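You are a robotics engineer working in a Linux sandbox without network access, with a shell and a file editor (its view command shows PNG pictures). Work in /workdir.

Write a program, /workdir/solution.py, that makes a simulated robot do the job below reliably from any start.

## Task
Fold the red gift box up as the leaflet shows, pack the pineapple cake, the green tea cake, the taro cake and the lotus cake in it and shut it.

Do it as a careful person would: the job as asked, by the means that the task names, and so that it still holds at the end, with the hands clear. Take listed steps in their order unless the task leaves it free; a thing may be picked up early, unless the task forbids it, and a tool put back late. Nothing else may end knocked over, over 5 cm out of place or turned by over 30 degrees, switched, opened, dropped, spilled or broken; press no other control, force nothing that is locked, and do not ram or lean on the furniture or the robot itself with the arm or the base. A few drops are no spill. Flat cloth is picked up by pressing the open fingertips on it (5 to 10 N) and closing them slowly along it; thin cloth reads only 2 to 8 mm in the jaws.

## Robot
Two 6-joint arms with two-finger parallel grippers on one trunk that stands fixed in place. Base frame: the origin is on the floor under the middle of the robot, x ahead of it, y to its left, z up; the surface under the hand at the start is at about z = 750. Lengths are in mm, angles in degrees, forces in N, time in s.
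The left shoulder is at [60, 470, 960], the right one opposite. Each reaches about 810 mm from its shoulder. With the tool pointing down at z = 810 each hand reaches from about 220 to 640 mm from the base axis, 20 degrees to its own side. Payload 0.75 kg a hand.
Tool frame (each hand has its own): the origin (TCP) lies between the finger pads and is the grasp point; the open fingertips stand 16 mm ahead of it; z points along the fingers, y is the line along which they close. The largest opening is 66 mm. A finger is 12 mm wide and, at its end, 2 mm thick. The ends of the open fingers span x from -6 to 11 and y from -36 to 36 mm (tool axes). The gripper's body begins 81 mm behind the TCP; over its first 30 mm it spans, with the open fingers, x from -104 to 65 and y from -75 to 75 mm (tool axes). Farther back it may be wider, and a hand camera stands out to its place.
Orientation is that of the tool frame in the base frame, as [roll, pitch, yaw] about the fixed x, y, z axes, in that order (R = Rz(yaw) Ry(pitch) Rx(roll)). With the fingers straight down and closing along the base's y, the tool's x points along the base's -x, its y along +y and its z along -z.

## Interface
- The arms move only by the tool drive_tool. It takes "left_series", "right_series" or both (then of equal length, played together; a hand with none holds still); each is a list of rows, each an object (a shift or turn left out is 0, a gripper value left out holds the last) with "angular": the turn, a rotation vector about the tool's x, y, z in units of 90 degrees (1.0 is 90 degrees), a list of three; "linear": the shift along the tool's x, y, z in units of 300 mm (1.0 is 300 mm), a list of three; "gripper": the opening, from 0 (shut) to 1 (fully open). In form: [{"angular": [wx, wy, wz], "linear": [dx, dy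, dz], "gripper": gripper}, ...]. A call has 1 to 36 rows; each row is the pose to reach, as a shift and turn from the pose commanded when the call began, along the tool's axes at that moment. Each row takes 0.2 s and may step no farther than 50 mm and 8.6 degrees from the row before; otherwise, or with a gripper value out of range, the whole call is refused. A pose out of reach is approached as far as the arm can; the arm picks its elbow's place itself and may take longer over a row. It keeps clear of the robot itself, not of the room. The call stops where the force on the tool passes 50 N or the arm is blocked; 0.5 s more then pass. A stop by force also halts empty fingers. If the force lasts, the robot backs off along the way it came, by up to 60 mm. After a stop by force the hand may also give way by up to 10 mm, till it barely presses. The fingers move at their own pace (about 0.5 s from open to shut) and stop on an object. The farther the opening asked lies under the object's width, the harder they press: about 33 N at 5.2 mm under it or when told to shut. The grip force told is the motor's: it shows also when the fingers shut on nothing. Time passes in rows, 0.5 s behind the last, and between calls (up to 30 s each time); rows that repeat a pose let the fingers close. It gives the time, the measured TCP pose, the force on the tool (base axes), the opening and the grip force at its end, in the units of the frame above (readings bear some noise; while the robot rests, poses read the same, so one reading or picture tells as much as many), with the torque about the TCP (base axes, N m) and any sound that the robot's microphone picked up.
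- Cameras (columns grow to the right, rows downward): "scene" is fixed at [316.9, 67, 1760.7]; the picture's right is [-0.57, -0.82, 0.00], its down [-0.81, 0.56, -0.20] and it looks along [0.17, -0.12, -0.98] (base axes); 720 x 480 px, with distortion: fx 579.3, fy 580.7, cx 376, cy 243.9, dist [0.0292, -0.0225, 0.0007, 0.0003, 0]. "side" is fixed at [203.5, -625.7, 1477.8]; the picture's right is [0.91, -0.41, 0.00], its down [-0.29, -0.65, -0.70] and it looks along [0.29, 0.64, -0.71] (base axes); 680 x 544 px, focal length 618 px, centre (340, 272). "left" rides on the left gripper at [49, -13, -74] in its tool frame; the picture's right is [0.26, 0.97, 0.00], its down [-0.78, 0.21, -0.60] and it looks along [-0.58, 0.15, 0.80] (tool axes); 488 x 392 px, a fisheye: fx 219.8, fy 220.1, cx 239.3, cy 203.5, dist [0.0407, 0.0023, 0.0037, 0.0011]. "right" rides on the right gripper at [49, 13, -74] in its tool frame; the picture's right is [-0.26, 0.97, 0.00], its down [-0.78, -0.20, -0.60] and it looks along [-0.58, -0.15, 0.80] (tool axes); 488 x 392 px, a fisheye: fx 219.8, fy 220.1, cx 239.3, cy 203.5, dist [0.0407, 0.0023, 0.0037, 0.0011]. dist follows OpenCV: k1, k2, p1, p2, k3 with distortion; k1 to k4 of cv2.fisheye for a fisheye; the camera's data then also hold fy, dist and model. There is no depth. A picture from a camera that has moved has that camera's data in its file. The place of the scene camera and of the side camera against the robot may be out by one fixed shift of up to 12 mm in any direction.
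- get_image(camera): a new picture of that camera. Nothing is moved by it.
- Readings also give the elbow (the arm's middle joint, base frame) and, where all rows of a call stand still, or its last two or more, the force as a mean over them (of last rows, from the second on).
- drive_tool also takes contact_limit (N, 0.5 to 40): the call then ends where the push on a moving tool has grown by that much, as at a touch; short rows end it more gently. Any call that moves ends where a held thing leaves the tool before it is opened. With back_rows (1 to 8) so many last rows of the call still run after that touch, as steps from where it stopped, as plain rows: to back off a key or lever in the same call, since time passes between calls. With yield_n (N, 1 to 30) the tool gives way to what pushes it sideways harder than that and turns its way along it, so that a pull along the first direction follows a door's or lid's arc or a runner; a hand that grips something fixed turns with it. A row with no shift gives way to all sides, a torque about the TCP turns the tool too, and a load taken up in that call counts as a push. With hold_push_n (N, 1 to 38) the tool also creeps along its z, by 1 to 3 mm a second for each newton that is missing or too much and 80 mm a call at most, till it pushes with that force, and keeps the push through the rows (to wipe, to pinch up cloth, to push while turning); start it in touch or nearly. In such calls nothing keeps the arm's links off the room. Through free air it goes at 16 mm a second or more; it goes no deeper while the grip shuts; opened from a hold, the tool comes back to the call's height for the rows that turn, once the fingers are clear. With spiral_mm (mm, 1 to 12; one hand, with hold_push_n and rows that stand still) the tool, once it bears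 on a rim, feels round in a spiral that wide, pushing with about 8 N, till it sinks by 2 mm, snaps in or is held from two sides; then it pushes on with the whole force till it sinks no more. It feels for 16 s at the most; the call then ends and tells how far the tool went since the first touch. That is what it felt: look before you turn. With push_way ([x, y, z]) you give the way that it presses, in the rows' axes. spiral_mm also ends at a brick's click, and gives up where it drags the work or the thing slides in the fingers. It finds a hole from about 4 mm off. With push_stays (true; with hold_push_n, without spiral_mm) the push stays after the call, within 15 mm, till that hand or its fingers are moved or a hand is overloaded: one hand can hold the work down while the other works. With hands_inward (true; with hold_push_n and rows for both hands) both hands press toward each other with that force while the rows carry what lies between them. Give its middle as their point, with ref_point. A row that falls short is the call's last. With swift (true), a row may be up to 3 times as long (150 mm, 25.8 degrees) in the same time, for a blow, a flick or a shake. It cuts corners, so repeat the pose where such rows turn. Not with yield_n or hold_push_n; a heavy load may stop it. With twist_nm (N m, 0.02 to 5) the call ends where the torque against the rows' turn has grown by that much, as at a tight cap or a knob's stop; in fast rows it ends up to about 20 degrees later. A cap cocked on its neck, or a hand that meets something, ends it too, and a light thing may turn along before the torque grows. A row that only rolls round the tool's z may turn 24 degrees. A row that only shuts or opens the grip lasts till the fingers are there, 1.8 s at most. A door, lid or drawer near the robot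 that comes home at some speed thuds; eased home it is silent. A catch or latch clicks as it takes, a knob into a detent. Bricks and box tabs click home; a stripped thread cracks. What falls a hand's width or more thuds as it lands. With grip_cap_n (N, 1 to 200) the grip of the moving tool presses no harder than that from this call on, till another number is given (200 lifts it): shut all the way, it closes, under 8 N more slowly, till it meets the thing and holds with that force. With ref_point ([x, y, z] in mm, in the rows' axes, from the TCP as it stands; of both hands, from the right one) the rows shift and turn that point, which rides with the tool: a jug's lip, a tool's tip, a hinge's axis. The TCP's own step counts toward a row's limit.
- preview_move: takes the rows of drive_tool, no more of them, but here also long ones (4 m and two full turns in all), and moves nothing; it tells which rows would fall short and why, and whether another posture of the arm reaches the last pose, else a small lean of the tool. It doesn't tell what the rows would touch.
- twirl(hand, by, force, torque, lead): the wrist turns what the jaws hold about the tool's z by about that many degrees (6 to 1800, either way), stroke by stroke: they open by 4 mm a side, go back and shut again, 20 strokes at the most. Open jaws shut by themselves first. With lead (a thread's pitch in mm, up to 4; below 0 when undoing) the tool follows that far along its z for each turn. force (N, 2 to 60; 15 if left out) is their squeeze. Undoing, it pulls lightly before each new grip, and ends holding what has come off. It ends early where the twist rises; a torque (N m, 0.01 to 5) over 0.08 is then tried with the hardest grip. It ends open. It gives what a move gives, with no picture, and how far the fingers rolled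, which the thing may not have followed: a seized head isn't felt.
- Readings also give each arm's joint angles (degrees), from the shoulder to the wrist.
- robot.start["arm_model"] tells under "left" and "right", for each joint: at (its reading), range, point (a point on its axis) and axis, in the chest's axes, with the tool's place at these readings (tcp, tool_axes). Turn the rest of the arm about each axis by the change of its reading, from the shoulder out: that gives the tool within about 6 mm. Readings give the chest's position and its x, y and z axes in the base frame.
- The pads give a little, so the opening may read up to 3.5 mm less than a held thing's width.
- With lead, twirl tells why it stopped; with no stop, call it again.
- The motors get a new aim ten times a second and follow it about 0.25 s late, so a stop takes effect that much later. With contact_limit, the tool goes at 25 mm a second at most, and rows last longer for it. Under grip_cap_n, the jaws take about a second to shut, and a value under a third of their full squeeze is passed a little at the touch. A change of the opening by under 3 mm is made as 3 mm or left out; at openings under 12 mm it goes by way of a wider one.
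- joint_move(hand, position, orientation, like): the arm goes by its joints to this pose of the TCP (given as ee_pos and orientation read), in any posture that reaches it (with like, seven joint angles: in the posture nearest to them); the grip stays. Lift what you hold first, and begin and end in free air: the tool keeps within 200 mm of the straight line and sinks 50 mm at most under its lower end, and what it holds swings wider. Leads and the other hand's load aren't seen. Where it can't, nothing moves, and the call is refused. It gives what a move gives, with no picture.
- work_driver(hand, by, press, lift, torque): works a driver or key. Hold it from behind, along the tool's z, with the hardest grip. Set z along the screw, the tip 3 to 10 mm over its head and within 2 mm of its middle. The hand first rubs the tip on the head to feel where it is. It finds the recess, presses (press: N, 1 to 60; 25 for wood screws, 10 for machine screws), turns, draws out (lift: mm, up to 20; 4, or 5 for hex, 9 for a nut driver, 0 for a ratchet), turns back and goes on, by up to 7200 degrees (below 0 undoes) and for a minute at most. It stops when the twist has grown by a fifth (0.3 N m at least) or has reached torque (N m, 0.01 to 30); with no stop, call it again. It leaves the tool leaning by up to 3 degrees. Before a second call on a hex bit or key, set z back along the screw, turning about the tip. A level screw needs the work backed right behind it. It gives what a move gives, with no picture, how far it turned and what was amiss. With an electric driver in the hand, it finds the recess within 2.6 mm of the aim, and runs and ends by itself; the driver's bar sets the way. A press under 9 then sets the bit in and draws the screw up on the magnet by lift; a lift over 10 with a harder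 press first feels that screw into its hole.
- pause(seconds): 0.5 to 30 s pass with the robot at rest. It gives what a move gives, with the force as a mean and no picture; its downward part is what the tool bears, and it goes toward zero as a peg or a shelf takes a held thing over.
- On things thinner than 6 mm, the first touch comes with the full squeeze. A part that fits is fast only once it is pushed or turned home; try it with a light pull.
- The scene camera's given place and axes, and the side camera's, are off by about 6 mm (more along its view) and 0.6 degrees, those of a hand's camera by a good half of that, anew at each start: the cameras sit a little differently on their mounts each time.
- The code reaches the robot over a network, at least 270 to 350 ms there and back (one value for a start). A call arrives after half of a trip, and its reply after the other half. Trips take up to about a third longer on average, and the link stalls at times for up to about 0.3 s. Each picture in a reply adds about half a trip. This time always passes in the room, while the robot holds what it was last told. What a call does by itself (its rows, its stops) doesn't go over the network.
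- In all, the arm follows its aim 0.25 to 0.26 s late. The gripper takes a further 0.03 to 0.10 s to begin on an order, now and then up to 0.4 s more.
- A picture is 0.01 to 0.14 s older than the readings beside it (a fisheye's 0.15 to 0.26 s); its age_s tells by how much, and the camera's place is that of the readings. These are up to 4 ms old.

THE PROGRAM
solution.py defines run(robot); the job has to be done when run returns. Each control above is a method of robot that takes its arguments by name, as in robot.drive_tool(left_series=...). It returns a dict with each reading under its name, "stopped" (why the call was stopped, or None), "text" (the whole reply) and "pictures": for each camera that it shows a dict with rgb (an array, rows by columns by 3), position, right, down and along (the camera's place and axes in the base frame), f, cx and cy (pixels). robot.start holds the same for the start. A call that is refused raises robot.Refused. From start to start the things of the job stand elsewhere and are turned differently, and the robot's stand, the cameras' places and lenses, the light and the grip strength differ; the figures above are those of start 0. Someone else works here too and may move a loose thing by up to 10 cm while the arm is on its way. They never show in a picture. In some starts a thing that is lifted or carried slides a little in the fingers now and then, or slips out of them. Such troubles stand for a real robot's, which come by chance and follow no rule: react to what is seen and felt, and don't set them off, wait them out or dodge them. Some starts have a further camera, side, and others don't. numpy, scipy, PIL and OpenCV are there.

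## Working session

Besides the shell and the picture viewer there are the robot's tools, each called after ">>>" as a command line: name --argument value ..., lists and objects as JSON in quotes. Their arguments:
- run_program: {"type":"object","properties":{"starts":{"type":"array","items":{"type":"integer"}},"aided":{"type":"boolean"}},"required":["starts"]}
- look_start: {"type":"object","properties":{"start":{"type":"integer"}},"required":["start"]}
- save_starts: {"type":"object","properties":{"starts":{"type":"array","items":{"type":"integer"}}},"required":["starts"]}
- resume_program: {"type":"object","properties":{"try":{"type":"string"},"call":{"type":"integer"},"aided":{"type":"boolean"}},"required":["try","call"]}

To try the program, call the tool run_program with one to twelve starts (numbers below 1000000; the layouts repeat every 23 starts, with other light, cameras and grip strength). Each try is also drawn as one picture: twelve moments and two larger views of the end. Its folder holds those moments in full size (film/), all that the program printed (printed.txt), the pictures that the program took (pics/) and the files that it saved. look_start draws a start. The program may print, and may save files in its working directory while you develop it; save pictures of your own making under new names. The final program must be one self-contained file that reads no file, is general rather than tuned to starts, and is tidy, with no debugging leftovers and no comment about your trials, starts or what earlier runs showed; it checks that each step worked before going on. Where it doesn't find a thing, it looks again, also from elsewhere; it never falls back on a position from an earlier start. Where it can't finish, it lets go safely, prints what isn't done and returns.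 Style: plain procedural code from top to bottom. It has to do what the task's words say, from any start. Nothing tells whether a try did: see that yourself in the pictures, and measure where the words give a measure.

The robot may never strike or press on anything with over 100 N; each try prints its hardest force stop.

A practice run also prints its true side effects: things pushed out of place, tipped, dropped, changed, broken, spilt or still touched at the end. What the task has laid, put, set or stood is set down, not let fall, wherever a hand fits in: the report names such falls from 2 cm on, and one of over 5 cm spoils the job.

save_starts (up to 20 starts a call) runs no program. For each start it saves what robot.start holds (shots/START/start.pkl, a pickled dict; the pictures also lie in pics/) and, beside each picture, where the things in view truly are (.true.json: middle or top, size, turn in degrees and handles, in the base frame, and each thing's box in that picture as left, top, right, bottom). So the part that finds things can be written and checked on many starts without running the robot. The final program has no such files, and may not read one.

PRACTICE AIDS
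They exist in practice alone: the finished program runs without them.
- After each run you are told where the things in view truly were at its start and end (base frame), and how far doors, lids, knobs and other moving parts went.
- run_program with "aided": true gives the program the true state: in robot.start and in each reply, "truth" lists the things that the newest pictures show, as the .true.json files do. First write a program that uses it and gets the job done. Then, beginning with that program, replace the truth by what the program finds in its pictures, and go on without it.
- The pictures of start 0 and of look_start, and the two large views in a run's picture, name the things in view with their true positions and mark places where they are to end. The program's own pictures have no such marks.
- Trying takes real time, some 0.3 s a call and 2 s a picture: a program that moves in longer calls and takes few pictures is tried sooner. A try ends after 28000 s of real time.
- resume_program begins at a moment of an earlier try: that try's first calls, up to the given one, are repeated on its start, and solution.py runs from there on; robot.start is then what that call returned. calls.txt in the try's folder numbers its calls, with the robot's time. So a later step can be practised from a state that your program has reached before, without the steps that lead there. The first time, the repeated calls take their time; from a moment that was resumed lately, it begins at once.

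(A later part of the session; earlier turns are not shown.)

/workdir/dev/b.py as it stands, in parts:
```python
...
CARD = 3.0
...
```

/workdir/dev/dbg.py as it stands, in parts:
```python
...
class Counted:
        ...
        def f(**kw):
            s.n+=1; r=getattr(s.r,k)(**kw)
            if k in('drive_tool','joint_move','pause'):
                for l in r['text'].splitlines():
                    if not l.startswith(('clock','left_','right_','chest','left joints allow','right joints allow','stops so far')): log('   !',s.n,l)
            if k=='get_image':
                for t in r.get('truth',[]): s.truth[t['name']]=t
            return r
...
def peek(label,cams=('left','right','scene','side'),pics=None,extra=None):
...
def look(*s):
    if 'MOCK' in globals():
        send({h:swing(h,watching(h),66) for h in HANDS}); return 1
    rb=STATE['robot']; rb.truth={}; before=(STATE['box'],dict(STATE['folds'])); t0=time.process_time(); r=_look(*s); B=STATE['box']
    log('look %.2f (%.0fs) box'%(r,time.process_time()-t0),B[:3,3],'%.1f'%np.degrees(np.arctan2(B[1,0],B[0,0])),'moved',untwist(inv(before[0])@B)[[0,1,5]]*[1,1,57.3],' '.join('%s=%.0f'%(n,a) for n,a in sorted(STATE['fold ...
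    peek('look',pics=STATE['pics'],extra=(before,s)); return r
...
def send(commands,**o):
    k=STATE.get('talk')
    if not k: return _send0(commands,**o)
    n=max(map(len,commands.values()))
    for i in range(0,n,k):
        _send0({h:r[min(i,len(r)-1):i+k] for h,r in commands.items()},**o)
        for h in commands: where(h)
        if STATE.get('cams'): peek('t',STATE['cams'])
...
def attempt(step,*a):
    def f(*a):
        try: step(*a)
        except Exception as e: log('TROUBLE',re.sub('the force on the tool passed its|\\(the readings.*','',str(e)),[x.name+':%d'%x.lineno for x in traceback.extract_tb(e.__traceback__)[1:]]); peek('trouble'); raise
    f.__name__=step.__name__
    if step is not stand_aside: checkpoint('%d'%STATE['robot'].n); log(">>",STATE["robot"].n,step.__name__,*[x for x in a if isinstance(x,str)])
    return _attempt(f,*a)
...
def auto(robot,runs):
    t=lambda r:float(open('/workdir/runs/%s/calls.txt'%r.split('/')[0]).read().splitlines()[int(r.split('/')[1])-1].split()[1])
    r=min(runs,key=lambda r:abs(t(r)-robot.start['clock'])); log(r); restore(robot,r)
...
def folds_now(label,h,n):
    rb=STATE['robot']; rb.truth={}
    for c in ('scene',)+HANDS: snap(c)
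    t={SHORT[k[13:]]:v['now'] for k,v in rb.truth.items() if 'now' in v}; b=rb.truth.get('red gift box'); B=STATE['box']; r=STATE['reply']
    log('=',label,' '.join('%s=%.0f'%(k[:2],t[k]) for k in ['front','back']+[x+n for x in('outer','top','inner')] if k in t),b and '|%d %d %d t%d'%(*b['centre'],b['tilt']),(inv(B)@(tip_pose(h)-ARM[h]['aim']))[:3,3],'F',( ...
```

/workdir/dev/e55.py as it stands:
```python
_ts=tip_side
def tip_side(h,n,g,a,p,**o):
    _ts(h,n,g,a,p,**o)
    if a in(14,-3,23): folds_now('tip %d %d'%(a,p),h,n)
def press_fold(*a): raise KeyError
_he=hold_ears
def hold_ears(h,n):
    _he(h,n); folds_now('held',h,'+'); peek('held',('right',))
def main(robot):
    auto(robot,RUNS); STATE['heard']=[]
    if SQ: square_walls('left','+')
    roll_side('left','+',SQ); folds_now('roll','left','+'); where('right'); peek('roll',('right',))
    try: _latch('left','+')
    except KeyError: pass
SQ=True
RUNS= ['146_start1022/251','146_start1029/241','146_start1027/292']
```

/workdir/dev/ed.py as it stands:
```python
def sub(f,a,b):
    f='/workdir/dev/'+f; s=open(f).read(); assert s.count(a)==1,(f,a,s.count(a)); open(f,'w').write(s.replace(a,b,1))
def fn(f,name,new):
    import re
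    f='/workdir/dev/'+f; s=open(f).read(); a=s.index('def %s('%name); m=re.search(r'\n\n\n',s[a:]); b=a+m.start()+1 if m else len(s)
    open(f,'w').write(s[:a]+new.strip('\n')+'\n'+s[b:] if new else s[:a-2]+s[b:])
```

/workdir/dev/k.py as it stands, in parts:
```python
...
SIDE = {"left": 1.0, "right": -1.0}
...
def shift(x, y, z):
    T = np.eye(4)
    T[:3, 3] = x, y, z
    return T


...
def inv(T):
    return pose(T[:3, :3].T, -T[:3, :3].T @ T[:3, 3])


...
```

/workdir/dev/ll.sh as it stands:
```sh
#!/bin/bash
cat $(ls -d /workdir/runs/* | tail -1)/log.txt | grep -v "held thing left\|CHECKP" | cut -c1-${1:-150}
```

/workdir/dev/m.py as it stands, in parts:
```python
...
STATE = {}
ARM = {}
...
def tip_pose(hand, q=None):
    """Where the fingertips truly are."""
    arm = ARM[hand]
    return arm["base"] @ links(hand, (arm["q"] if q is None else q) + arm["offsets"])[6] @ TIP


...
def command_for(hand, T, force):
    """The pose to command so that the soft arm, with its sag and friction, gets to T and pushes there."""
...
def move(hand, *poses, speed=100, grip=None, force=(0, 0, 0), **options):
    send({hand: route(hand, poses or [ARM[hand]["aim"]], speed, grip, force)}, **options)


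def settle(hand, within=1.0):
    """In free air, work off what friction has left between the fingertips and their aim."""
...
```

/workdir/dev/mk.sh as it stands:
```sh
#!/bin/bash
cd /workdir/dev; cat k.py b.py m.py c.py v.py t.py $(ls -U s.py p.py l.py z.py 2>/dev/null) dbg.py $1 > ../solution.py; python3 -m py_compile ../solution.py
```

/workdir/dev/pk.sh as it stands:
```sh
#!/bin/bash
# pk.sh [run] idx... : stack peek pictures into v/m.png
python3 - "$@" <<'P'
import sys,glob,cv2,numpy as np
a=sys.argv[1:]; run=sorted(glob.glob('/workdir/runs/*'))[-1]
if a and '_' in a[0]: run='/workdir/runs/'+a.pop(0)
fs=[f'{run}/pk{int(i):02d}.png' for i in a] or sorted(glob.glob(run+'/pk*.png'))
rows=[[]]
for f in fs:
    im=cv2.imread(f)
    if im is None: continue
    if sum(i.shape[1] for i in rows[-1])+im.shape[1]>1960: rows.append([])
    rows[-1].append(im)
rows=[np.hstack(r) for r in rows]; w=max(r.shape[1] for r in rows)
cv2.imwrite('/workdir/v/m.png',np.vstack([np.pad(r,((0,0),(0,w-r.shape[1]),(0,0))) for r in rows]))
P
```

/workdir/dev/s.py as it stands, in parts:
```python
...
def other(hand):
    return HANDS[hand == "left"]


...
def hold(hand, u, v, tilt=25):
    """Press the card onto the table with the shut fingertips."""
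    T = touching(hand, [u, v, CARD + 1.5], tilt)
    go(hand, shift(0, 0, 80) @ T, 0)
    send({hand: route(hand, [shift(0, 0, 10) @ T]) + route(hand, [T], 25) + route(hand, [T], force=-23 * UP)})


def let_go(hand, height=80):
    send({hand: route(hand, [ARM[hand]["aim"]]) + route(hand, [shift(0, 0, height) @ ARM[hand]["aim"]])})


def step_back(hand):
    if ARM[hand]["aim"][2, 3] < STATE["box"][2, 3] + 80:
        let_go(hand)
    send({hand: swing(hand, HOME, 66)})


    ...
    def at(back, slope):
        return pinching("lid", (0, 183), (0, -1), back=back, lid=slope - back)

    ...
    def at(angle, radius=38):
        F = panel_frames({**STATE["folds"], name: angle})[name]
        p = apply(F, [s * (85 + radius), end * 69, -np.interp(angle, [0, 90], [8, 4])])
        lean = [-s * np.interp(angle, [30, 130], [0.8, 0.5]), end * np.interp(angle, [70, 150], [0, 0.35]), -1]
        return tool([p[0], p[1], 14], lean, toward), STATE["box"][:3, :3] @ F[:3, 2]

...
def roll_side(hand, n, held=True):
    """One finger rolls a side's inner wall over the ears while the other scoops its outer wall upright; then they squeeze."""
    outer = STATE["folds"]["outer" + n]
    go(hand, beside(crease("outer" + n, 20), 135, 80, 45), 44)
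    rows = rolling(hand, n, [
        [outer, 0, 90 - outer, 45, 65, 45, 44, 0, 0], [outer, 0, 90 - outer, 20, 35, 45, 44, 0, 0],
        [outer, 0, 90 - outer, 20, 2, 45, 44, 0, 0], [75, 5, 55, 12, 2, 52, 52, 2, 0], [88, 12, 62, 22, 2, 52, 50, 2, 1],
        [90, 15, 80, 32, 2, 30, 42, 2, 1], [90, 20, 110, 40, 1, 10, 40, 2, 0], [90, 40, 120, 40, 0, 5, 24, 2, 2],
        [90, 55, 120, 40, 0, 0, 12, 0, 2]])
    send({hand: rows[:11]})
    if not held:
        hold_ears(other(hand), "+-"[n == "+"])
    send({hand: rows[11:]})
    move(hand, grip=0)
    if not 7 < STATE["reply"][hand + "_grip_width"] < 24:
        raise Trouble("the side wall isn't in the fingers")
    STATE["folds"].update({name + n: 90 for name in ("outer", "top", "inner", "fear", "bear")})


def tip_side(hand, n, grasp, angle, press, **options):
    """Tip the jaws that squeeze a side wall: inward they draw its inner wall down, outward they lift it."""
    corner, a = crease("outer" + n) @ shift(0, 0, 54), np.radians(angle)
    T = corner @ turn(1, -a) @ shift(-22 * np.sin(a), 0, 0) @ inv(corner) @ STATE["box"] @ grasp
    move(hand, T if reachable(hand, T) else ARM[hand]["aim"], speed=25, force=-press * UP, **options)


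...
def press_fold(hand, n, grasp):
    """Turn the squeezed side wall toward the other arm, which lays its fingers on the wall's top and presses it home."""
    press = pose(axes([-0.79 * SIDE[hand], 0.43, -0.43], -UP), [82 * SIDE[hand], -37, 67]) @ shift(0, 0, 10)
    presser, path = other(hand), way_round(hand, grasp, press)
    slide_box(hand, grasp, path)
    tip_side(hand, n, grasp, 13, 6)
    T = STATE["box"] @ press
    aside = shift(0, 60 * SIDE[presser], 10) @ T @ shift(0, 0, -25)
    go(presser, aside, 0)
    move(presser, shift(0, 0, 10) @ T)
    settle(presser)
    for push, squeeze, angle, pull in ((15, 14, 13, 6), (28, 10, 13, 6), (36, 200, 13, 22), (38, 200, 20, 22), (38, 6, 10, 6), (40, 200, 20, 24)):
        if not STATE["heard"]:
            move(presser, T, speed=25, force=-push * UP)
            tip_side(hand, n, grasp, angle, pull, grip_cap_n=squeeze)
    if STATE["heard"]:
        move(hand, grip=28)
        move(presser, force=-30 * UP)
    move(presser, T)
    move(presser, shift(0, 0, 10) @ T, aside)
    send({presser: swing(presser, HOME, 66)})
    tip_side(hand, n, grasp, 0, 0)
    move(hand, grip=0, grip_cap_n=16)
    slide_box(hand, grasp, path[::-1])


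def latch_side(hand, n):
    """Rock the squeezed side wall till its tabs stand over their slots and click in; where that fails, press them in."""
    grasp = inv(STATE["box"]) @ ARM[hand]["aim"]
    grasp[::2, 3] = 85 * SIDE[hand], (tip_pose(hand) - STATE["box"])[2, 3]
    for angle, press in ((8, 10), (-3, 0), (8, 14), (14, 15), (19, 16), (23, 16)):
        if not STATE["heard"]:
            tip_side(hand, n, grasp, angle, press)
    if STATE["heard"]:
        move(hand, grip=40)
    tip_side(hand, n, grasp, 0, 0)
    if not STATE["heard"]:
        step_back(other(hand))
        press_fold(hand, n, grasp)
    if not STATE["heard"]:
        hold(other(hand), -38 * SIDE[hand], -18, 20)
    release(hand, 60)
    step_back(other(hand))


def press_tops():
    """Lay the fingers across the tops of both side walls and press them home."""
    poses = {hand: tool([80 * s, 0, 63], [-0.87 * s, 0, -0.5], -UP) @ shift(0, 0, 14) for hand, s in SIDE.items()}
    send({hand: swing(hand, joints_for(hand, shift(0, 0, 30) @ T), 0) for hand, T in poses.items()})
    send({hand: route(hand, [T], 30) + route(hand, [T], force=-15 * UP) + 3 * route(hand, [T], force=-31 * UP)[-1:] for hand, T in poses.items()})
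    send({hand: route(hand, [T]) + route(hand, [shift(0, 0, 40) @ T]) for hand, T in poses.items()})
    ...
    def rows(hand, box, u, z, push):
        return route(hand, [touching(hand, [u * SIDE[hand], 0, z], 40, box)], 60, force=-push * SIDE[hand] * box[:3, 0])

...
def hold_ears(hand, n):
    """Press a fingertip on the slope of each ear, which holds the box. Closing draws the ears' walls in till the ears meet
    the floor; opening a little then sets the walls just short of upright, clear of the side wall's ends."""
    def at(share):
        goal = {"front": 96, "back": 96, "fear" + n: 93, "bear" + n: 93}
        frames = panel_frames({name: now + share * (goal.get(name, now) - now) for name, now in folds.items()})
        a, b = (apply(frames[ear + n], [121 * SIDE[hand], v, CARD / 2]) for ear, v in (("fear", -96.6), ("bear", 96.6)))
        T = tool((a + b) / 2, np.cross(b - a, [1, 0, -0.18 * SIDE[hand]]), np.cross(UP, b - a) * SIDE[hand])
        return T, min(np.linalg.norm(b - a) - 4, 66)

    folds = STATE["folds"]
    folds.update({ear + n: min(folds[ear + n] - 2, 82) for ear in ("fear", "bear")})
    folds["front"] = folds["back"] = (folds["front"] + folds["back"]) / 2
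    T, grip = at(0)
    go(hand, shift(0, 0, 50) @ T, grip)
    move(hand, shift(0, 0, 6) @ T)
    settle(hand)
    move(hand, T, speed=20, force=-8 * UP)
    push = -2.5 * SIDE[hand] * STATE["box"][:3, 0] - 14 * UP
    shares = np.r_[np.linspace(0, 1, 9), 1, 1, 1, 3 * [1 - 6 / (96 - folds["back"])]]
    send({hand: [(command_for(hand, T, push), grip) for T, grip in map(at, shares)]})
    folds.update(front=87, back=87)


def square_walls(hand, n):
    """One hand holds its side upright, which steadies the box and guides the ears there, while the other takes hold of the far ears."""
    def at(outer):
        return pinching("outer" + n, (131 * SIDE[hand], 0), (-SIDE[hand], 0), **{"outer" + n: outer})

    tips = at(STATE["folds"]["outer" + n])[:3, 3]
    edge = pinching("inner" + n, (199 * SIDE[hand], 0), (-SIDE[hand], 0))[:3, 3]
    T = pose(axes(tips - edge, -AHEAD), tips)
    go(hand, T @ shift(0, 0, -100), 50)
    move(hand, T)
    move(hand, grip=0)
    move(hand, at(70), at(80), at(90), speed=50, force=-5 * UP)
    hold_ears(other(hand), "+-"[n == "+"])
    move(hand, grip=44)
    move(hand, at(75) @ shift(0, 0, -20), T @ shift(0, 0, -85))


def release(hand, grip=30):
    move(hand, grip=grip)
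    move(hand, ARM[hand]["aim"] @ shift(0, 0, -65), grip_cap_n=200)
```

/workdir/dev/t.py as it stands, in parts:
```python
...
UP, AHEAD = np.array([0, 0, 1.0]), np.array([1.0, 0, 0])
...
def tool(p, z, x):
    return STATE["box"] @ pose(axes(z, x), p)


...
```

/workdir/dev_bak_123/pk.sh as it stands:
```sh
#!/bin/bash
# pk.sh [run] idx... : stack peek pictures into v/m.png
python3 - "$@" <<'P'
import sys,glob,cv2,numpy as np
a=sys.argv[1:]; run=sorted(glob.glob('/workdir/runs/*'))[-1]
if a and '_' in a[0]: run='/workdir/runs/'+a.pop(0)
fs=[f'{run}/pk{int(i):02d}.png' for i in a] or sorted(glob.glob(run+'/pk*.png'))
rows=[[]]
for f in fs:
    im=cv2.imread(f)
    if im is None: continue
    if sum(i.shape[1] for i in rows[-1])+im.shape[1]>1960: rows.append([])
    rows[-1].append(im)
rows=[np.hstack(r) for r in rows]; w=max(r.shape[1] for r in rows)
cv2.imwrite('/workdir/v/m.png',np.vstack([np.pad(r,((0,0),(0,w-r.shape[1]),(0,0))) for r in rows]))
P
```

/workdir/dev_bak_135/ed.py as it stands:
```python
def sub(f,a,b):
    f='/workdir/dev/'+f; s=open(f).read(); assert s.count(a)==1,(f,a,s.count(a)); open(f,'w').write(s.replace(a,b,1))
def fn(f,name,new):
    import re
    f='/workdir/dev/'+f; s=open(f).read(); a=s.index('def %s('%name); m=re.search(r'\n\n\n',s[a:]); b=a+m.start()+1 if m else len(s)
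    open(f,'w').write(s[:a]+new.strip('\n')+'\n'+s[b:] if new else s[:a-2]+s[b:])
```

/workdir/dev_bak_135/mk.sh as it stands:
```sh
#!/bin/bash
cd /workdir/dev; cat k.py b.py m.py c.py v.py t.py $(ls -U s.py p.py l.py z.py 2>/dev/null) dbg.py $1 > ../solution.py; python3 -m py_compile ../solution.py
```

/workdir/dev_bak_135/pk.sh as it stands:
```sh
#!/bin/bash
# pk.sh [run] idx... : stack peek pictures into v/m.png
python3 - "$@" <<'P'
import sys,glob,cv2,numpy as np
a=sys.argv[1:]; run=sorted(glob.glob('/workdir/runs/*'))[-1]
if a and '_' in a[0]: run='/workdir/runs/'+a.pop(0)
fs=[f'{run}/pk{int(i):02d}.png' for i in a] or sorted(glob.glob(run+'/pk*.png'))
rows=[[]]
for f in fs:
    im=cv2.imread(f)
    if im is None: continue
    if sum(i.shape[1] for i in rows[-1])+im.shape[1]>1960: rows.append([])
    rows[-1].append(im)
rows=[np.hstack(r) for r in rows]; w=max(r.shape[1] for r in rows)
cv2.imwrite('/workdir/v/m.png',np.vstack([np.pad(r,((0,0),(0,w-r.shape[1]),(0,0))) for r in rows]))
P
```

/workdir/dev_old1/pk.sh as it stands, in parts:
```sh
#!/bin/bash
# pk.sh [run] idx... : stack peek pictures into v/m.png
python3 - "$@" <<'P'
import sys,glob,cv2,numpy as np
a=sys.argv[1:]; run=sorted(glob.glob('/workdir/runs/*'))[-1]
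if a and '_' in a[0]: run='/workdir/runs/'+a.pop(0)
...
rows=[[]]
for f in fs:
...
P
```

```bash
cd /workdir/dev && ./ll.sh
```

```text
146_start1022/251
= held ou=90 to=-5 in=13 |402 -4 751 t0 [0.7 0.9 2.5] F [ 4. -5.  8.] w 30.9
#0 held: bear+=90 bear-=90 fear+=90 fear-=88 inner+=13 outer+=90 top+=-5 | box 402 -4 751 89 t0
= roll ba=81 ou=90 to=59 in=121 |406 -4 752 t0 [-0.1 -0.3 -0.3] F [4. 2. 3.] w 8.3
    r at [-86.8   6.2  42.2] aim [-85.1  -0.   44.1] F [-0.6  0.3  2.5] w 31.9
#1 roll: back=81 bear-=64 fear-=79 inner+=120 top+=59 | box 406 -4 752 90 t0
= tip -3 0 ba=81 ou=90 to=58 in=121 |404 -3 753 t1 [ 1.6  0.6 -0.6] F [-6. -6. -1.] w 8.1
= tip 14 15 ba=82 ou=90 to=72 in=108 |406 -3 751 t0 [-1.6 -1.3 -0.8] F [ 5.  4. 15.] w 12.7
= tip 23 16 ba=83 ou=90 to=76 in=104 |406 -4 751 t0 [-1.8 -1.2 -1.2] F [ 6.  3. 16.] w 19.5
```

```bash
cd /workdir/dev; PYTHONPATH=. python3 - <<'E'
from ed import *
sub('s.py','''    """Press a fingertip on the slope of each ear, which holds the box. Closing draws the ears' walls in till the ears meet
    the floor; opening a little then sets the walls just short of upright, clear of the side wall's ends."""''','''    """Press a fingertip on the slope of each ear, which draws the ears' walls in till the ears meet the floor, and holds the box."""''')
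sub('s.py','''    shares = np.r_[np.linspace(0, 1, 9), 1, 1, 1, 3 * [1 - 6 / (96 - folds["back"])]]
    send({hand: [(command_for(hand, T, push), grip) for T, grip in map(at, shares)]})''','''    send({hand: [(command_for(hand, T, push), grip) for T, grip in map(at, np.r_[0, np.linspace(0, 1, 12), 1, 1])]})''')
sub('s.py','''    send({hand: rows[11:]})
    move(hand, grip=0)
''','''    send({hand: rows[11:]})
    if ARM[other(hand)]["grip"]:
        ease_ears(other(hand))
    move(hand, grip=0)
''')
sub('s.py','''def square_walls(''','''def ease_ears(hand):
    """Let the walls back to just short of upright, or the side wall's top would come down on their edges."""
    move(hand, shift(0, 0, 3) @ ARM[hand]["aim"], grip=ARM[hand]["grip"] + 5, force=-8 * UP)


def square_walls(''')
sub('s.py','at(70), at(80), at(90), speed=50','at(70), at(80), at(86), speed=50')
sub('e55.py','''def main(''','''_ee=ease_ears
def ease_ears(h):
    folds_now('rolled',h,'+'); peek('held',('right',)); _ee(h); folds_now('eased',h,'+')
def main(''')
E
./mk.sh e55.py && echo built
```

```text
built
```

>>> resume_program --try "146_start1022" --call 251 --aided true

```text
start 1022: the program ran to its end; ended at 614 s after 51 calls; force stops 0; side effects: gift box right side is still touched; gift box right inner is still touched; picture: runs/163_start1022/film.png
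truly, at the start (base frame, mm): red gift box middle [355.0, -42.0, 751.0], turned -85.0 degrees; pineapple cake middle [434.0, 206.0, 761.0], turned -139.0 degrees; red gift box inside top [359.0, -42.0, 753.0], turned -85.0 degrees; green tea cake middle [305.0, 324.0, 761.0], turned 130.0 degrees; taro cake middle [466.0, -296.0, 761.0], turned -160.0 degrees; lotus cake middle [537.0, -450.0, 761.0], turned -170.0 degrees; red gift box right wall top middle [367.0, -187.0, 751.0], turned to 0.0 degrees (shut 90.0, open 0.0); red gift box right outer wall middle [364.0, -157.0, 751.0], turned to -0.0 degrees (shut 90.0, open 0.0); red gift box right inner wall middle [369.0, -216.0, 751.0], turned to 0.0 degrees (shut 90.0, open 0.0); red gift box right back ear middle [443.0, -144.0, 751.0], turned to 0.0 degrees (shut 90.0, open 0.0); red gift box right front ear middle [285.0, -157.0, 751.0], turned to -0.0 degrees (shut 90.0, open 0.0); red gift box back wall middle [436.0, -36.0, 751.0], turned to -0.0 degrees (shut 90.0, open 0.0); red gift box right lid wing middle [523.0, -125.0, 751.0], turned to 0.0 degrees (shut 90.0, open 0.0); red gift box front wall middle [275.0, -49.0, 751.0], turned to 0.0 degrees (shut 90.0, open 0.0); red gift box left front ear middle [268.0, 59.0, 751.0], turned to -0.0 degrees (shut 90.0, open 0.0); red gift box left wall top middle [344.0, 102.0, 751.0], turned to 0.0 degrees (shut 90.0, open 0.0)
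truly, at the end (base frame, mm): red gift box middle [403.0, -2.0, 752.0], turned 89.0 degrees; pineapple cake middle [425.0, 329.0, 761.0], turned -139.0 degrees; red gift box inside top [399.0, -2.0, 753.0], turned 89.0 degrees; green tea cake middle [305.0, 324.0, 761.0], turned 130.0 degrees; taro cake middle [466.0, -296.0, 761.0], turned -160.0 degrees; lotus cake middle [537.0, -450.0, 761.0], turned -170.0 degrees; red gift box right back ear middle [374.0, 83.0, 776.0], turned to 89.9 degrees (shut 90.0, open 0.0); red gift box right inner wall middle [404.0, 80.0, 782.0], turned to 120.2 degrees (shut 90.0, open 0.0); red gift box right outer wall middle [404.0, 86.0, 778.0], turned to 90.5 degrees (shut 90.0, open 0.0); red gift box right wall top middle [404.0, 83.0, 806.0], turned to 59.2 degrees (shut 90.0, open 0.0); red gift box right front ear middle [438.0, 82.0, 780.0], turned to 90.0 degrees (shut 90.0, open 0.0); red gift box back wall middle [350.0, -2.0, 778.0], turned to 91.7 degrees (shut 90.0, open 0.0); red gift box right lid wing middle [314.0, 95.0, 842.0], turned to 1.1 degrees (shut 90.0, open 0.0); red gift box front wall middle [461.0, -3.0, 778.0], turned to 82.0 degrees (shut 90.0, open 0.0); red gift box lid middle [313.0, -1.0, 841.0], turned to -47.2 degrees (shut 90.0, open 0.0); red gift box left back ear middle [372.0, -90.0, 776.0], turned to 82.0 degrees (shut 90.0, open 0.0)
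truly, parts that move: red gift box right wall top turns from 90 (shut) to 0 (open) degrees: 0 at the start, -5 to 67.5 on the way, 59.2 at the end; red gift box right outer wall turns from 90 (shut) to 0 (open) degrees: -0 at the start, -0 to 90.5 on the way, 90.5 at the end; red gift box right inner wall turns from 90 (shut) to 0 (open) degrees: 0 at the start, 0 to 122 on the way, 120.2 at the end; red gift box right back ear turns from 90 (shut) to 0 (open) degrees: 0 at the start, 0 to 89.9 on the way, 89.9 at the end; red gift box right front ear turns from 90 (shut) to 0 (open) degrees: -0 at the start, -0 to 90 on the way, 90 at the end; red gift box back wall turns from 90 (shut) to 0 (open) degrees: -0 at the start, -0 to 92.7 on the way, 91.7 at the end; red gift box right lid wing turns from 90 (shut) to 0 (open) degrees: 0 at the start, 0 to 1.1 on the way, 1.1 at the end; red gift box front wall turns from 90 (shut) to 0 (open) degrees: 0 at the start, 0 to 85 on the way, 82 at the end
```

```bash
cd /workdir/dev && ./ll.sh
```

```text
146_start1022/251
= held ou=86 to=-5 in=13 |404 -4 751 t0 [ 0.8 -1.3  3.8] F [-8.  5. 19.] w 24.1
#0 held: bear+=89 bear-=94 fear+=89 fear-=88 inner+=13 outer+=86 outer-=2 top+=-5 | box 404 -4 751 90 t0
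= rolled ba=92 ou=90 to=55 in=120 |404 -3 751 t0 [ 6.8 -0.2  4.4] F [-4.  3. 18.] w 24.1
#1 held: back=92 bear-=102 fear-=79 inner+=120 outer+=90 top+=55 | box 404 -3 751 90 t0
= eased ba=92 ou=90 to=55 in=120 |402 -4 751 t0 [ 2.3 -0.6  1.2] F [ 4. -3.  3.] w 28.9
= roll ba=92 ou=90 to=58 in=121 |402 -5 751 t0 [-0.1  1.4 -1.3] F [4. 4. 1.] w 8.2
    r at [-81.1  -0.6  44.3] aim [-83.1  -0.   43.1] F [ 4.4 -4.3  1.9] w 28.9
#2 roll: bear-=96 top+=59 | box 402 -5 751 89 t0
= tip -3 0 ba=92 ou=90 to=60 in=120 |402 -4 751 t0 [-0.2  1.5 -0.8] F [-6. -5. -2.] w 8.5
= tip 14 15 ba=92 ou=90 to=67 in=112 |403 -4 751 t0 [-1.4 -0.6 -0.9] F [ 6.  4. 15.] w 13.3
= tip 23 16 ba=92 ou=90 to=67 in=113 |404 -6 751 t0 [-3.6 -1.8 -1.4] F [ 6.  5. 15.] w 19.8
```

```bash
cd /workdir/dev && ./pk.sh 0 1 2 && python3 -c "
import cv2;im=cv2.imread('/workdir/v/m.png');import numpy as np
o=np.hstack([cv2.resize(im[90:250,488*i+100:488*i+400],None,fx=2,fy=2,interpolation=cv2.INTER_CUBIC) for i in range(3)]);cv2.imwrite('/workdir/v/m.png',o)"
```

```text
(no output)
```

View /workdir/v/m.png

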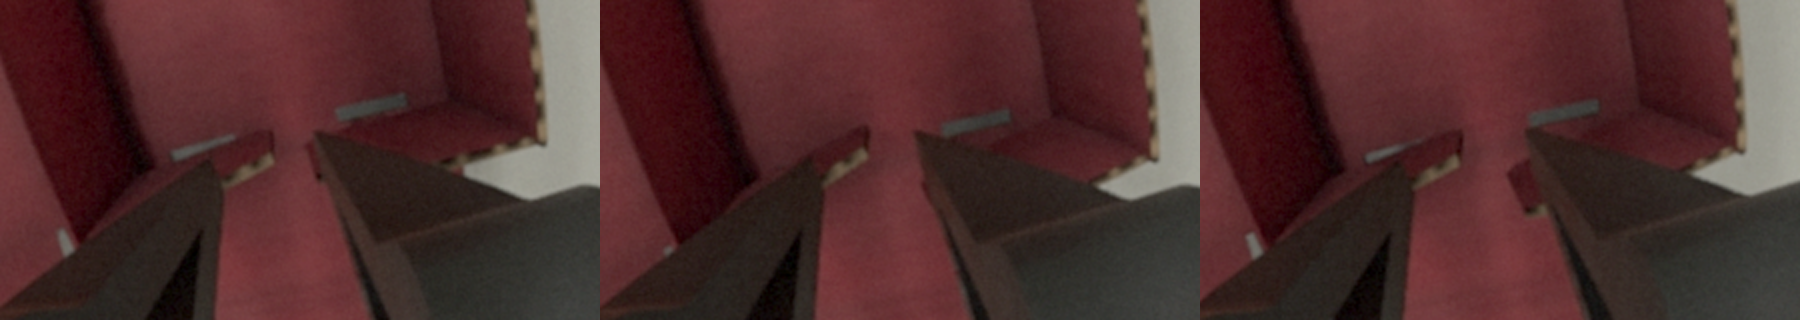

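```bash
cd /workdir/dev; PYTHONPATH=. python3 - <<'E'
from ed import *
sub('s.py','''    if ARM[other(hand)]["grip"]:
        ease_ears(other(hand))
''','')
fn('s.py','ease_ears','''def spread_walls(hand):
    """Open the fingers on the floor, so that their backs ease out a wall that leans in under the side wall's top."""
    T = tool([54 * SIDE[hand], 0, CARD + 1.5], [-0.18 * SIDE[hand], 0, -1], -SIDE[hand] * AHEAD)
    let_go(hand, 22)
    move(hand, shift(0, 0, 58) @ T, shift(0, 0, 8) @ T, grip=24)
    settle(hand)
    move(hand, T, speed=25, force=-15 * UP)
    move(hand, grip=54, force=-15 * UP)
    move(hand, grip=24)
''')
E
cat > e56.py <<'E'
_mv=move
def move(h,*a,**k):
    if k.get('grip')==54:
        for g in (36,45,51,57,63):
            k['grip']=g; _mv(h,*a,**k); folds_now('g%d'%g,h,'+')
            if g==57: peek('g',('right','left','scene'))
        return
    _mv(h,*a,**k)
def main(robot):
    auto(robot,RUNS); STATE['heard']=[]
    hand,n='left','+'
    grasp = inv(STATE["box"]) @ ARM[hand]["aim"]
    grasp[::2, 3] = 85 * SIDE[hand], (tip_pose(hand) - STATE["box"])[2, 3]
    for a,p in ((8, 10), (-3, 0), (0,0)): tip_side(hand,n,grasp,a,p)
    spread_walls('right'); step_back('right')
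    for a,p in ((8, 14), (14, 15), (19, 16), (23, 16)):
        if not STATE['heard']: tip_side(hand,n,grasp,a,p); folds_now('tip %d'%a,hand,n)
RUNS= ['146_start1029/259']
E
./mk.sh e56.py && echo built
```

```text
built
```

>>> resume_program --try "146_start1029" --call 259 --aided true

```text
start 1029: the program ran to its end; ended at 627 s after 52 calls; force stops 0; side effects: gift box right side is still touched; gift box right inner is still touched; picture: runs/164_start1029/film.png
truly, at the start (base frame, mm): red gift box middle [398.0, -68.0, 746.0], turned -11.0 degrees; pineapple cake middle [503.0, 246.0, 756.0], turned 95.0 degrees; red gift box inside top [399.0, -64.0, 748.0], turned -11.0 degrees; green tea cake middle [463.0, 370.0, 756.0], turned -115.0 degrees; taro cake middle [356.0, -219.0, 756.0], turned -178.0 degrees; lotus cake middle [415.0, -295.0, 756.0], turned 73.0 degrees; red gift box front wall middle [384.0, -146.0, 746.0], turned to 0.0 degrees (shut 90.0, open 0.0); red gift box left front ear middle [277.0, -126.0, 746.0], turned to -0.0 degrees (shut 90.0, open 0.0); red gift box right front ear middle [490.0, -165.0, 746.0], turned to -0.0 degrees (shut 90.0, open 0.0); red gift box left lid wing middle [333.0, 108.0, 746.0], turned to 0.0 degrees (shut 90.0, open 0.0); red gift box left outer wall middle [285.0, -47.0, 746.0], turned to -0.0 degrees (shut 90.0, open 0.0); red gift box lid middle [427.0, 89.0, 746.0], turned to -0.0 degrees (shut 90.0, open 0.0); red gift box right outer wall middle [511.0, -89.0, 746.0], turned to -0.0 degrees (shut 90.0, open 0.0); red gift box tuck flap middle [441.0, 163.0, 746.0], turned to -0.0 degrees (shut 90.0, open 0.0); red gift box left back ear middle [306.0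, 30.0, 746.0], turned to 0.0 degrees (shut 90.0, open 0.0); red gift box left wall top middle [256.0, -41.0, 746.0], turned to 0.0 degrees (shut 90.0, open 0.0)
truly, at the end (base frame, mm): red gift box middle [408.0, -8.0, 746.0], turned 88.0 degrees; pineapple cake middle [348.0, 330.0, 756.0], turned 94.0 degrees; red gift box inside top [404.0, -8.0, 748.0], turned 88.0 degrees; green tea cake middle [463.0, 370.0, 756.0], turned -115.0 degrees; taro cake middle [337.0, -377.0, 756.0], turned -178.0 degrees; lotus cake middle [415.0, -295.0, 756.0], turned 73.0 degrees; red gift box right back ear middle [378.0, 78.0, 773.0], turned to 90.0 degrees (shut 90.0, open 0.0); red gift box right inner wall middle [411.0, 73.0, 774.0], turned to 102.1 degrees (shut 90.0, open 0.0); red gift box right outer wall middle [411.0, 80.0, 773.0], turned to 90.5 degrees (shut 90.0, open 0.0); red gift box right wall top middle [411.0, 76.0, 800.0], turned to 78.3 degrees (shut 90.0, open 0.0); red gift box right front ear middle [442.0, 76.0, 772.0], turned to 90.0 degrees (shut 90.0, open 0.0); red gift box back wall middle [352.0, -6.0, 773.0], turned to 84.6 degrees (shut 90.0, open 0.0); red gift box right lid wing middle [310.0, 92.0, 831.0], turned to 1.1 degrees (shut 90.0, open 0.0); red gift box front wall middle [462.0, -10.0, 772.0], turned to 89.3 degrees (shut 90.0, open 0.0); red gift box lid middle [307.0, -4.0, 830.0], turned to -47.8 degrees (shut 90.0, open 0.0); red gift box left back ear middle [369.0, -102.0, 773.0], turned to 65.0 degrees (shut 90.0, open 0.0)
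truly, parts that move: red gift box front wall turns from 90 (shut) to 0 (open) degrees: 0 at the start, 0 to 91.6 on the way, 89.3 at the end; red gift box left front ear turns from 90 (shut) to 0 (open) degrees: -0 at the start, -0 to 98.8 on the way, 77.8 at the end; red gift box right front ear turns from 90 (shut) to 0 (open) degrees: -0 at the start, -0 to 90 on the way, 90 at the end; red gift box left lid wing turns from 90 (shut) to 0 (open) degrees: 0 at the start, 0 to 0 on the way, 0 at the end; red gift box left outer wall turns from 90 (shut) to 0 (open) degrees: -0 at the start, -0 to 1 on the way, 0.5 at the end; red gift box lid turns from 90 (shut) to 0 (open) degrees: -0 at the start, -47.8 to -0 on the way, -47.8 at the end; red gift box right outer wall turns from 90 (shut) to 0 (open) degrees: -0 at the start, -0 to 90.5 on the way, 90.5 at the end; red gift box tuck flap turns from 90 (shut) to 0 (open) degrees: -0 at the start, -0 to -0 on the way, -0 at the end
```

```bash
cd /workdir/dev && ./ll.sh
```

```text
146_start1029/259
= g36 fr=92 ba=92 ou=90 to=61 in=119 |409 -7 746 t0 [-1.5  4.6 -0.3] F [-3.  2. 19.] w 34.9
= g45 fr=92 ba=91 ou=90 to=61 in=119 |409 -8 746 t0 [-0.6  4.2 -0.4] F [-5.  4. 19.] w 43.7
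= g51 fr=92 ba=90 ou=90 to=61 in=119 |408 -8 746 t0 [ 0.1  3.6 -0.4] F [-3.  1. 18.] w 49.9
= g57 fr=91 ba=88 ou=90 to=61 in=119 |407 -8 746 t0 [ 0.3  3.3 -0.2] F [ 0. -0. 17.] w 55.8
#0 g: back=88 bear+=90 bear-=58 fear-=78 front=91 inner+=119 outer+=90 top+=61 | box 407 -8 746 88 t0
= g63 fr=89 ba=85 ou=90 to=61 in=119 |407 -8 746 t0 [ 0.6  4.1 -0.4] F [-1.  1. 19.] w 61.0
= tip 8 fr=89 ba=85 ou=90 to=71 in=109 |408 -8 746 t0 [-3.4  1.7 -0.1] F [ 5.  5. 14.] w 9.4
= tip 14 fr=89 ba=85 ou=90 to=76 in=104 |408 -8 746 t0 [-3.6  1.3  0.1] F [ 5.  5. 14.] w 12.8
= tip 19 fr=89 ba=85 ou=90 to=78 in=103 |408 -8 746 t0 [-3.3  1.4  0.2] F [ 6.  5. 15.] w 16.0
= tip 23 fr=89 ba=85 ou=90 to=78 in=102 |408 -8 746 t0 [-3.7  1.2 -0.3] F [ 8.  6. 15.] w 18.7
```

```bash
cd /workdir/dev; ./pk.sh 0
```

```text
(no output)
```

View /workdir/v/m.png

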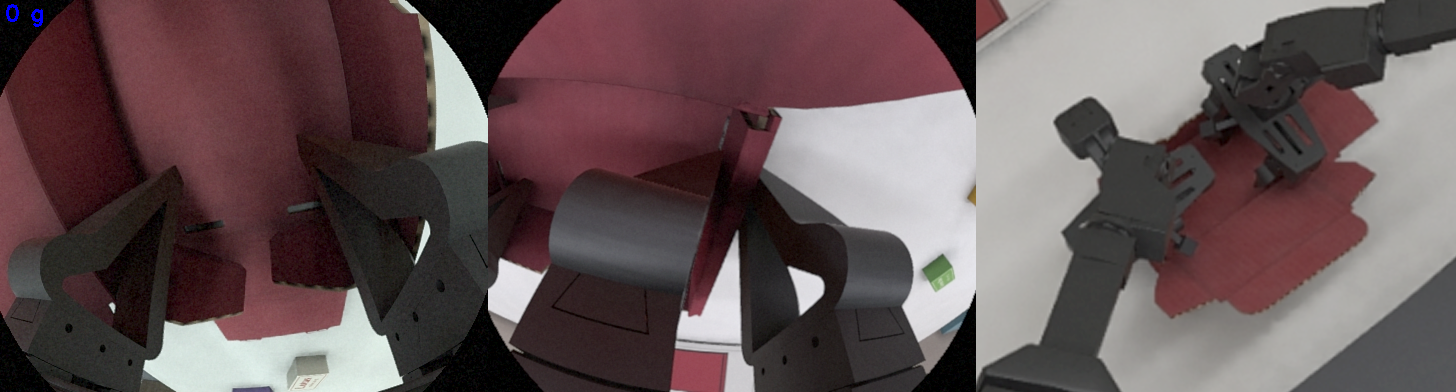

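```bash
cd /workdir/dev && PYTHONPATH=. python3 - <<'E'
from ed import *
sub('s.py','T = tool([54 * SIDE[hand], 0, CARD + 1.5], [-0.18 * SIDE[hand], 0, -1]','T = tool([38 * SIDE[hand], 0, CARD + 2], [-0.27 * SIDE[hand], 0, -1]')
sub('s.py','''    move(hand, T, speed=25, force=-15 * UP)
    move(hand, grip=54, force=-15 * UP)
''','''    move(hand, T, speed=25, force=-3 * UP)
    move(hand, force=-15 * UP)
    move(hand, grip=60, force=-15 * UP)
''')
sub('s.py','''    move(hand, T, speed=20, force=-8 * UP)
    push = -2.5''','''    move(hand, T, speed=20, force=-3 * UP)
    push = -2.5''')
sub('s.py','''    for push, squeeze, angle, pull in ((15, 14, 13, 6), (28, 10, 13, 6), (36, 200, 13, 22), (38, 200, 20, 22), (38, 6, 10, 6), (40, 200, 20, 24)):
        if not STATE["heard"]:
            move(presser, T, speed=25, force=-push * UP)
            tip_side(hand, n, grasp, angle, pull, grip_cap_n=squeeze)
''','''    for push, grip, squeeze, pull in ((15, 0, 14, 6), (28, 0, 10, 6), (30, 15, 10, 0), (36, 0, 200, 22), (38, 15, 200, 0), (40, 0, 200, 22)):
        if not STATE["heard"]:
            move(presser, T, speed=25, force=-push * UP)
            tip_side(hand, n, grasp, 13, pull, grip=grip, grip_cap_n=squeeze)
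    grasp[2, 3] = (tip_pose(hand) - STATE["box"])[2, 3] + 1
''')
fn('s.py','latch_side','''def latch_side(hand, n):
    """Rock the squeezed side wall till its tabs stand over their slots and click in; where that fails, press them in."""
    def rock(*stops):
        for angle, press in stops:
            if not STATE["heard"]:
                tip_side(hand, n, grasp, angle, press)
        if STATE["heard"]:
            move(hand, grip=40)
        tip_side(hand, n, grasp, 0, 0)

    helper, grasp = other(hand), inv(STATE["box"]) @ ARM[hand]["aim"]
    grasp[::2, 3] = 85 * SIDE[hand], (tip_pose(hand) - STATE["box"])[2, 3]
    rock((8, 10), (-3, 0), (8, 14), (14, 15), (19, 16), (23, 16))
    if not STATE["heard"] and STATE["folds"]["outer" + "+-"[n == "+"]] < 80:
        spread_walls(helper)
        step_back(helper)
        rock((8, 14), (14, 15), (19, 16), (23, 16))
    if not STATE["heard"]:
        press_fold(hand, n, grasp)
    if not STATE["heard"]:
        hold(helper, -38 * SIDE[hand], -18, 20)
    release(hand, 60)
    step_back(helper)
''')
E
cat > e57.py <<'E'
def tr(f,side=True):
    def g(*a):
        f(*a); folds_now(f.__name__,'right','+')
    return g
hold_ears=tr(hold_ears); spread_walls=tr(spread_walls); press_fold=tr(press_fold)
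_ts=tip_side
def tip_side(h,n,g,a,p,**o):
    _ts(h,n,g,a,p,**o)
    if a==23 or o: folds_now('tip %d %d'%(a,p),h,n)
def main(robot):
    auto(robot,RUNS); STATE['heard']=[]
    attempt(work_side,'left','+'); look()
RUNS= ['146_start1022/251','146_start1029/241','146_start1027/292','133_start1020/275','116_start1003/275']
E
./mk.sh e57.py && echo built
```

```text
built
```

>>> resume_program --try "146_start1022" --call 251 --aided true

```text
start 1022: the program ran to its end; ended at 641 s after 60 calls; force stops 0; side effects: none; picture: runs/165_start1022/film.png
truly, at the start (base frame, mm): red gift box middle [355.0, -42.0, 751.0], turned -85.0 degrees; pineapple cake middle [434.0, 206.0, 761.0], turned -139.0 degrees; red gift box inside top [359.0, -42.0, 753.0], turned -85.0 degrees; green tea cake middle [305.0, 324.0, 761.0], turned 130.0 degrees; taro cake middle [466.0, -296.0, 761.0], turned -160.0 degrees; lotus cake middle [537.0, -450.0, 761.0], turned -170.0 degrees; red gift box right wall top middle [367.0, -187.0, 751.0], turned to 0.0 degrees (shut 90.0, open 0.0); red gift box right outer wall middle [364.0, -157.0, 751.0], turned to -0.0 degrees (shut 90.0, open 0.0); red gift box right inner wall middle [369.0, -216.0, 751.0], turned to 0.0 degrees (shut 90.0, open 0.0); red gift box right back ear middle [443.0, -144.0, 751.0], turned to 0.0 degrees (shut 90.0, open 0.0); red gift box right front ear middle [285.0, -157.0, 751.0], turned to -0.0 degrees (shut 90.0, open 0.0); red gift box back wall middle [436.0, -36.0, 751.0], turned to -0.0 degrees (shut 90.0, open 0.0); red gift box right lid wing middle [523.0, -125.0, 751.0], turned to 0.0 degrees (shut 90.0, open 0.0); red gift box front wall middle [275.0,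 -49.0, 751.0], turned to 0.0 degrees (shut 90.0, open 0.0); red gift box left front ear middle [268.0, 59.0, 751.0], turned to -0.0 degrees (shut 90.0, open 0.0); red gift box left wall top middle [344.0, 102.0, 751.0], turned to 0.0 degrees (shut 90.0, open 0.0)
truly, at the end (base frame, mm): red gift box middle [404.0, -5.0, 751.0], turned 90.0 degrees; pineapple cake middle [425.0, 329.0, 761.0], turned -139.0 degrees; red gift box inside top [400.0, -5.0, 753.0], turned 90.0 degrees; green tea cake middle [305.0, 324.0, 761.0], turned 130.0 degrees; taro cake middle [466.0, -296.0, 761.0], turned -160.0 degrees; lotus cake middle [537.0, -450.0, 761.0], turned -170.0 degrees; red gift box left lid wing middle [313.0, -101.0, 842.0], turned to -0.0 degrees (shut 90.0, open 0.0); red gift box right lid wing middle [313.0, 91.0, 842.0], turned to 1.1 degrees (shut 90.0, open 0.0); red gift box right wall top middle [404.0, 80.0, 805.0], turned to 78.0 degrees (shut 90.0, open 0.0); red gift box left back ear middle [374.0, -93.0, 776.0], turned to 81.9 degrees (shut 90.0, open 0.0); red gift box right outer wall middle [404.0, 83.0, 778.0], turned to 89.6 degrees (shut 90.0, open 0.0); red gift box right inner wall middle [404.0, 76.0, 780.0], turned to 101.1 degrees (shut 90.0, open 0.0); red gift box left inner wall middle [404.0, -179.0, 752.0], turned to -0.1 degrees (shut 90.0, open 0.0); red gift box left wall top middle [404.0, -150.0, 752.0], turned to 0.0 degrees (shut 90.0, open 0.0); red gift box left front ear middle [436.0, -95.0, 778.0], turned to 79.3 degrees (shut 90.0, open 0.0); red gift box left outer wall middle [404.0, -120.0, 752.0], turned to 0.4 degrees (shut 90.0, open 0.0)
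truly, parts that move: red gift box right wall top turns from 90 (shut) to 0 (open) degrees: 0 at the start, -4.8 to 79.6 on the way, 78 at the end; red gift box right outer wall turns from 90 (shut) to 0 (open) degrees: -0 at the start, -0 to 90.5 on the way, 89.6 at the end; red gift box right inner wall turns from 90 (shut) to 0 (open) degrees: 0 at the start, 0 to 122.5 on the way, 101.1 at the end; red gift box right back ear turns from 90 (shut) to 0 (open) degrees: 0 at the start, 0 to 90 on the way, 89.5 at the end; red gift box right front ear turns from 90 (shut) to 0 (open) degrees: -0 at the start, -0 to 90.1 on the way, 89.5 at the end; red gift box back wall turns from 90 (shut) to 0 (open) degrees: -0 at the start, -0 to 92.7 on the way, 91.4 at the end; red gift box right lid wing turns from 90 (shut) to 0 (open) degrees: 0 at the start, 0 to 1.1 on the way, 1.1 at the end; red gift box front wall turns from 90 (shut) to 0 (open) degrees: 0 at the start, 0 to 87.9 on the way, 87.9 at the end
```

>>> resume_program --try "146_start1029" --call 241 --aided true

```text
start 1029: the program ran to its end; ended at 700 s after 101 calls; force stops 0; side effects: none; picture: runs/166_start1029/film.png
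truly, at the start (base frame, mm): red gift box middle [398.0, -68.0, 746.0], turned -11.0 degrees; pineapple cake middle [503.0, 246.0, 756.0], turned 95.0 degrees; red gift box inside top [399.0, -64.0, 748.0], turned -11.0 degrees; green tea cake middle [463.0, 370.0, 756.0], turned -115.0 degrees; taro cake middle [356.0, -219.0, 756.0], turned -178.0 degrees; lotus cake middle [415.0, -295.0, 756.0], turned 73.0 degrees; red gift box front wall middle [384.0, -146.0, 746.0], turned to 0.0 degrees (shut 90.0, open 0.0); red gift box left front ear middle [277.0, -126.0, 746.0], turned to -0.0 degrees (shut 90.0, open 0.0); red gift box right front ear middle [490.0, -165.0, 746.0], turned to -0.0 degrees (shut 90.0, open 0.0); red gift box left lid wing middle [333.0, 108.0, 746.0], turned to 0.0 degrees (shut 90.0, open 0.0); red gift box left outer wall middle [285.0, -47.0, 746.0], turned to -0.0 degrees (shut 90.0, open 0.0); red gift box lid middle [427.0, 89.0, 746.0], turned to -0.0 degrees (shut 90.0, open 0.0); red gift box right outer wall middle [511.0, -89.0, 746.0], turned to -0.0 degrees (shut 90.0, open 0.0); red gift box tuck flap middle [441.0, 163.0, 746.0], turned to -0.0 degrees (shut 90.0, open 0.0); red gift box left back ear middle [306.0, 30.0, 746.0], turned to 0.0 degrees (shut 90.0, open 0.0); red gift box left wall top middle [256.0, -41.0, 746.0], turned to 0.0 degrees (shut 90.0, open 0.0)
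truly, at the end (base frame, mm): red gift box middle [413.0, -5.0, 746.0], turned 89.0 degrees; pineapple cake middle [348.0, 330.0, 756.0], turned 94.0 degrees; red gift box inside top [409.0, -5.0, 748.0], turned 89.0 degrees; green tea cake middle [463.0, 370.0, 756.0], turned -115.0 degrees; taro cake middle [337.0, -377.0, 756.0], turned -178.0 degrees; lotus cake middle [415.0, -295.0, 756.0], turned 73.0 degrees; red gift box left lid wing middle [315.0, -100.0, 834.0], turned to 0.0 degrees (shut 90.0, open 0.0); red gift box right lid wing middle [318.0, 92.0, 834.0], turned to 1.1 degrees (shut 90.0, open 0.0); red gift box right wall top middle [414.0, 80.0, 799.0], turned to 91.8 degrees (shut 90.0, open 0.0); red gift box left back ear middle [380.0, -92.0, 772.0], turned to 83.5 degrees (shut 90.0, open 0.0); red gift box right outer wall middle [414.0, 83.0, 773.0], turned to 89.5 degrees (shut 90.0, open 0.0); red gift box right back ear middle [382.0, 80.0, 772.0], turned to 89.4 degrees (shut 90.0, open 0.0); red gift box right inner wall middle [414.0, 76.0, 773.0], turned to 87.4 degrees (shut 90.0, open 0.0); red gift box left inner wall middle [410.0, -179.0, 747.0], turned to 0.1 degrees (shut 90.0, open 0.0); red gift box left wall top middle [411.0, -150.0, 746.0], turned to 0.1 degrees (shut 90.0, open 0.0); red gift box left front ear middle [443.0, -94.0, 772.0], turned to 80.0 degrees (shut 90.0, open 0.0)
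truly, parts that move: red gift box front wall turns from 90 (shut) to 0 (open) degrees: 0 at the start, 0 to 156.7 on the way, 88.5 at the end; red gift box left front ear turns from 90 (shut) to 0 (open) degrees: -0 at the start, -62 to 156.3 on the way, 80 at the end; red gift box right front ear turns from 90 (shut) to 0 (open) degrees: -0 at the start, -62 to 154.2 on the way, 89.4 at the end; red gift box left lid wing turns from 90 (shut) to 0 (open) degrees: 0 at the start, 0 to 6 on the way, 0 at the end; red gift box left outer wall turns from 90 (shut) to 0 (open) degrees: -0 at the start, -0 to 1.5 on the way, 0.6 at the end; red gift box lid turns from 90 (shut) to 0 (open) degrees: -0 at the start, -98.7 to 34.5 on the way, -47.4 at the end; red gift box right outer wall turns from 90 (shut) to 0 (open) degrees: -0 at the start, -0 to 90.5 on the way, 89.5 at the end; red gift box tuck flap turns from 90 (shut) to 0 (open) degrees: -0 at the start, -1.5 to 0.7 on the way, -1.3 at the end
```

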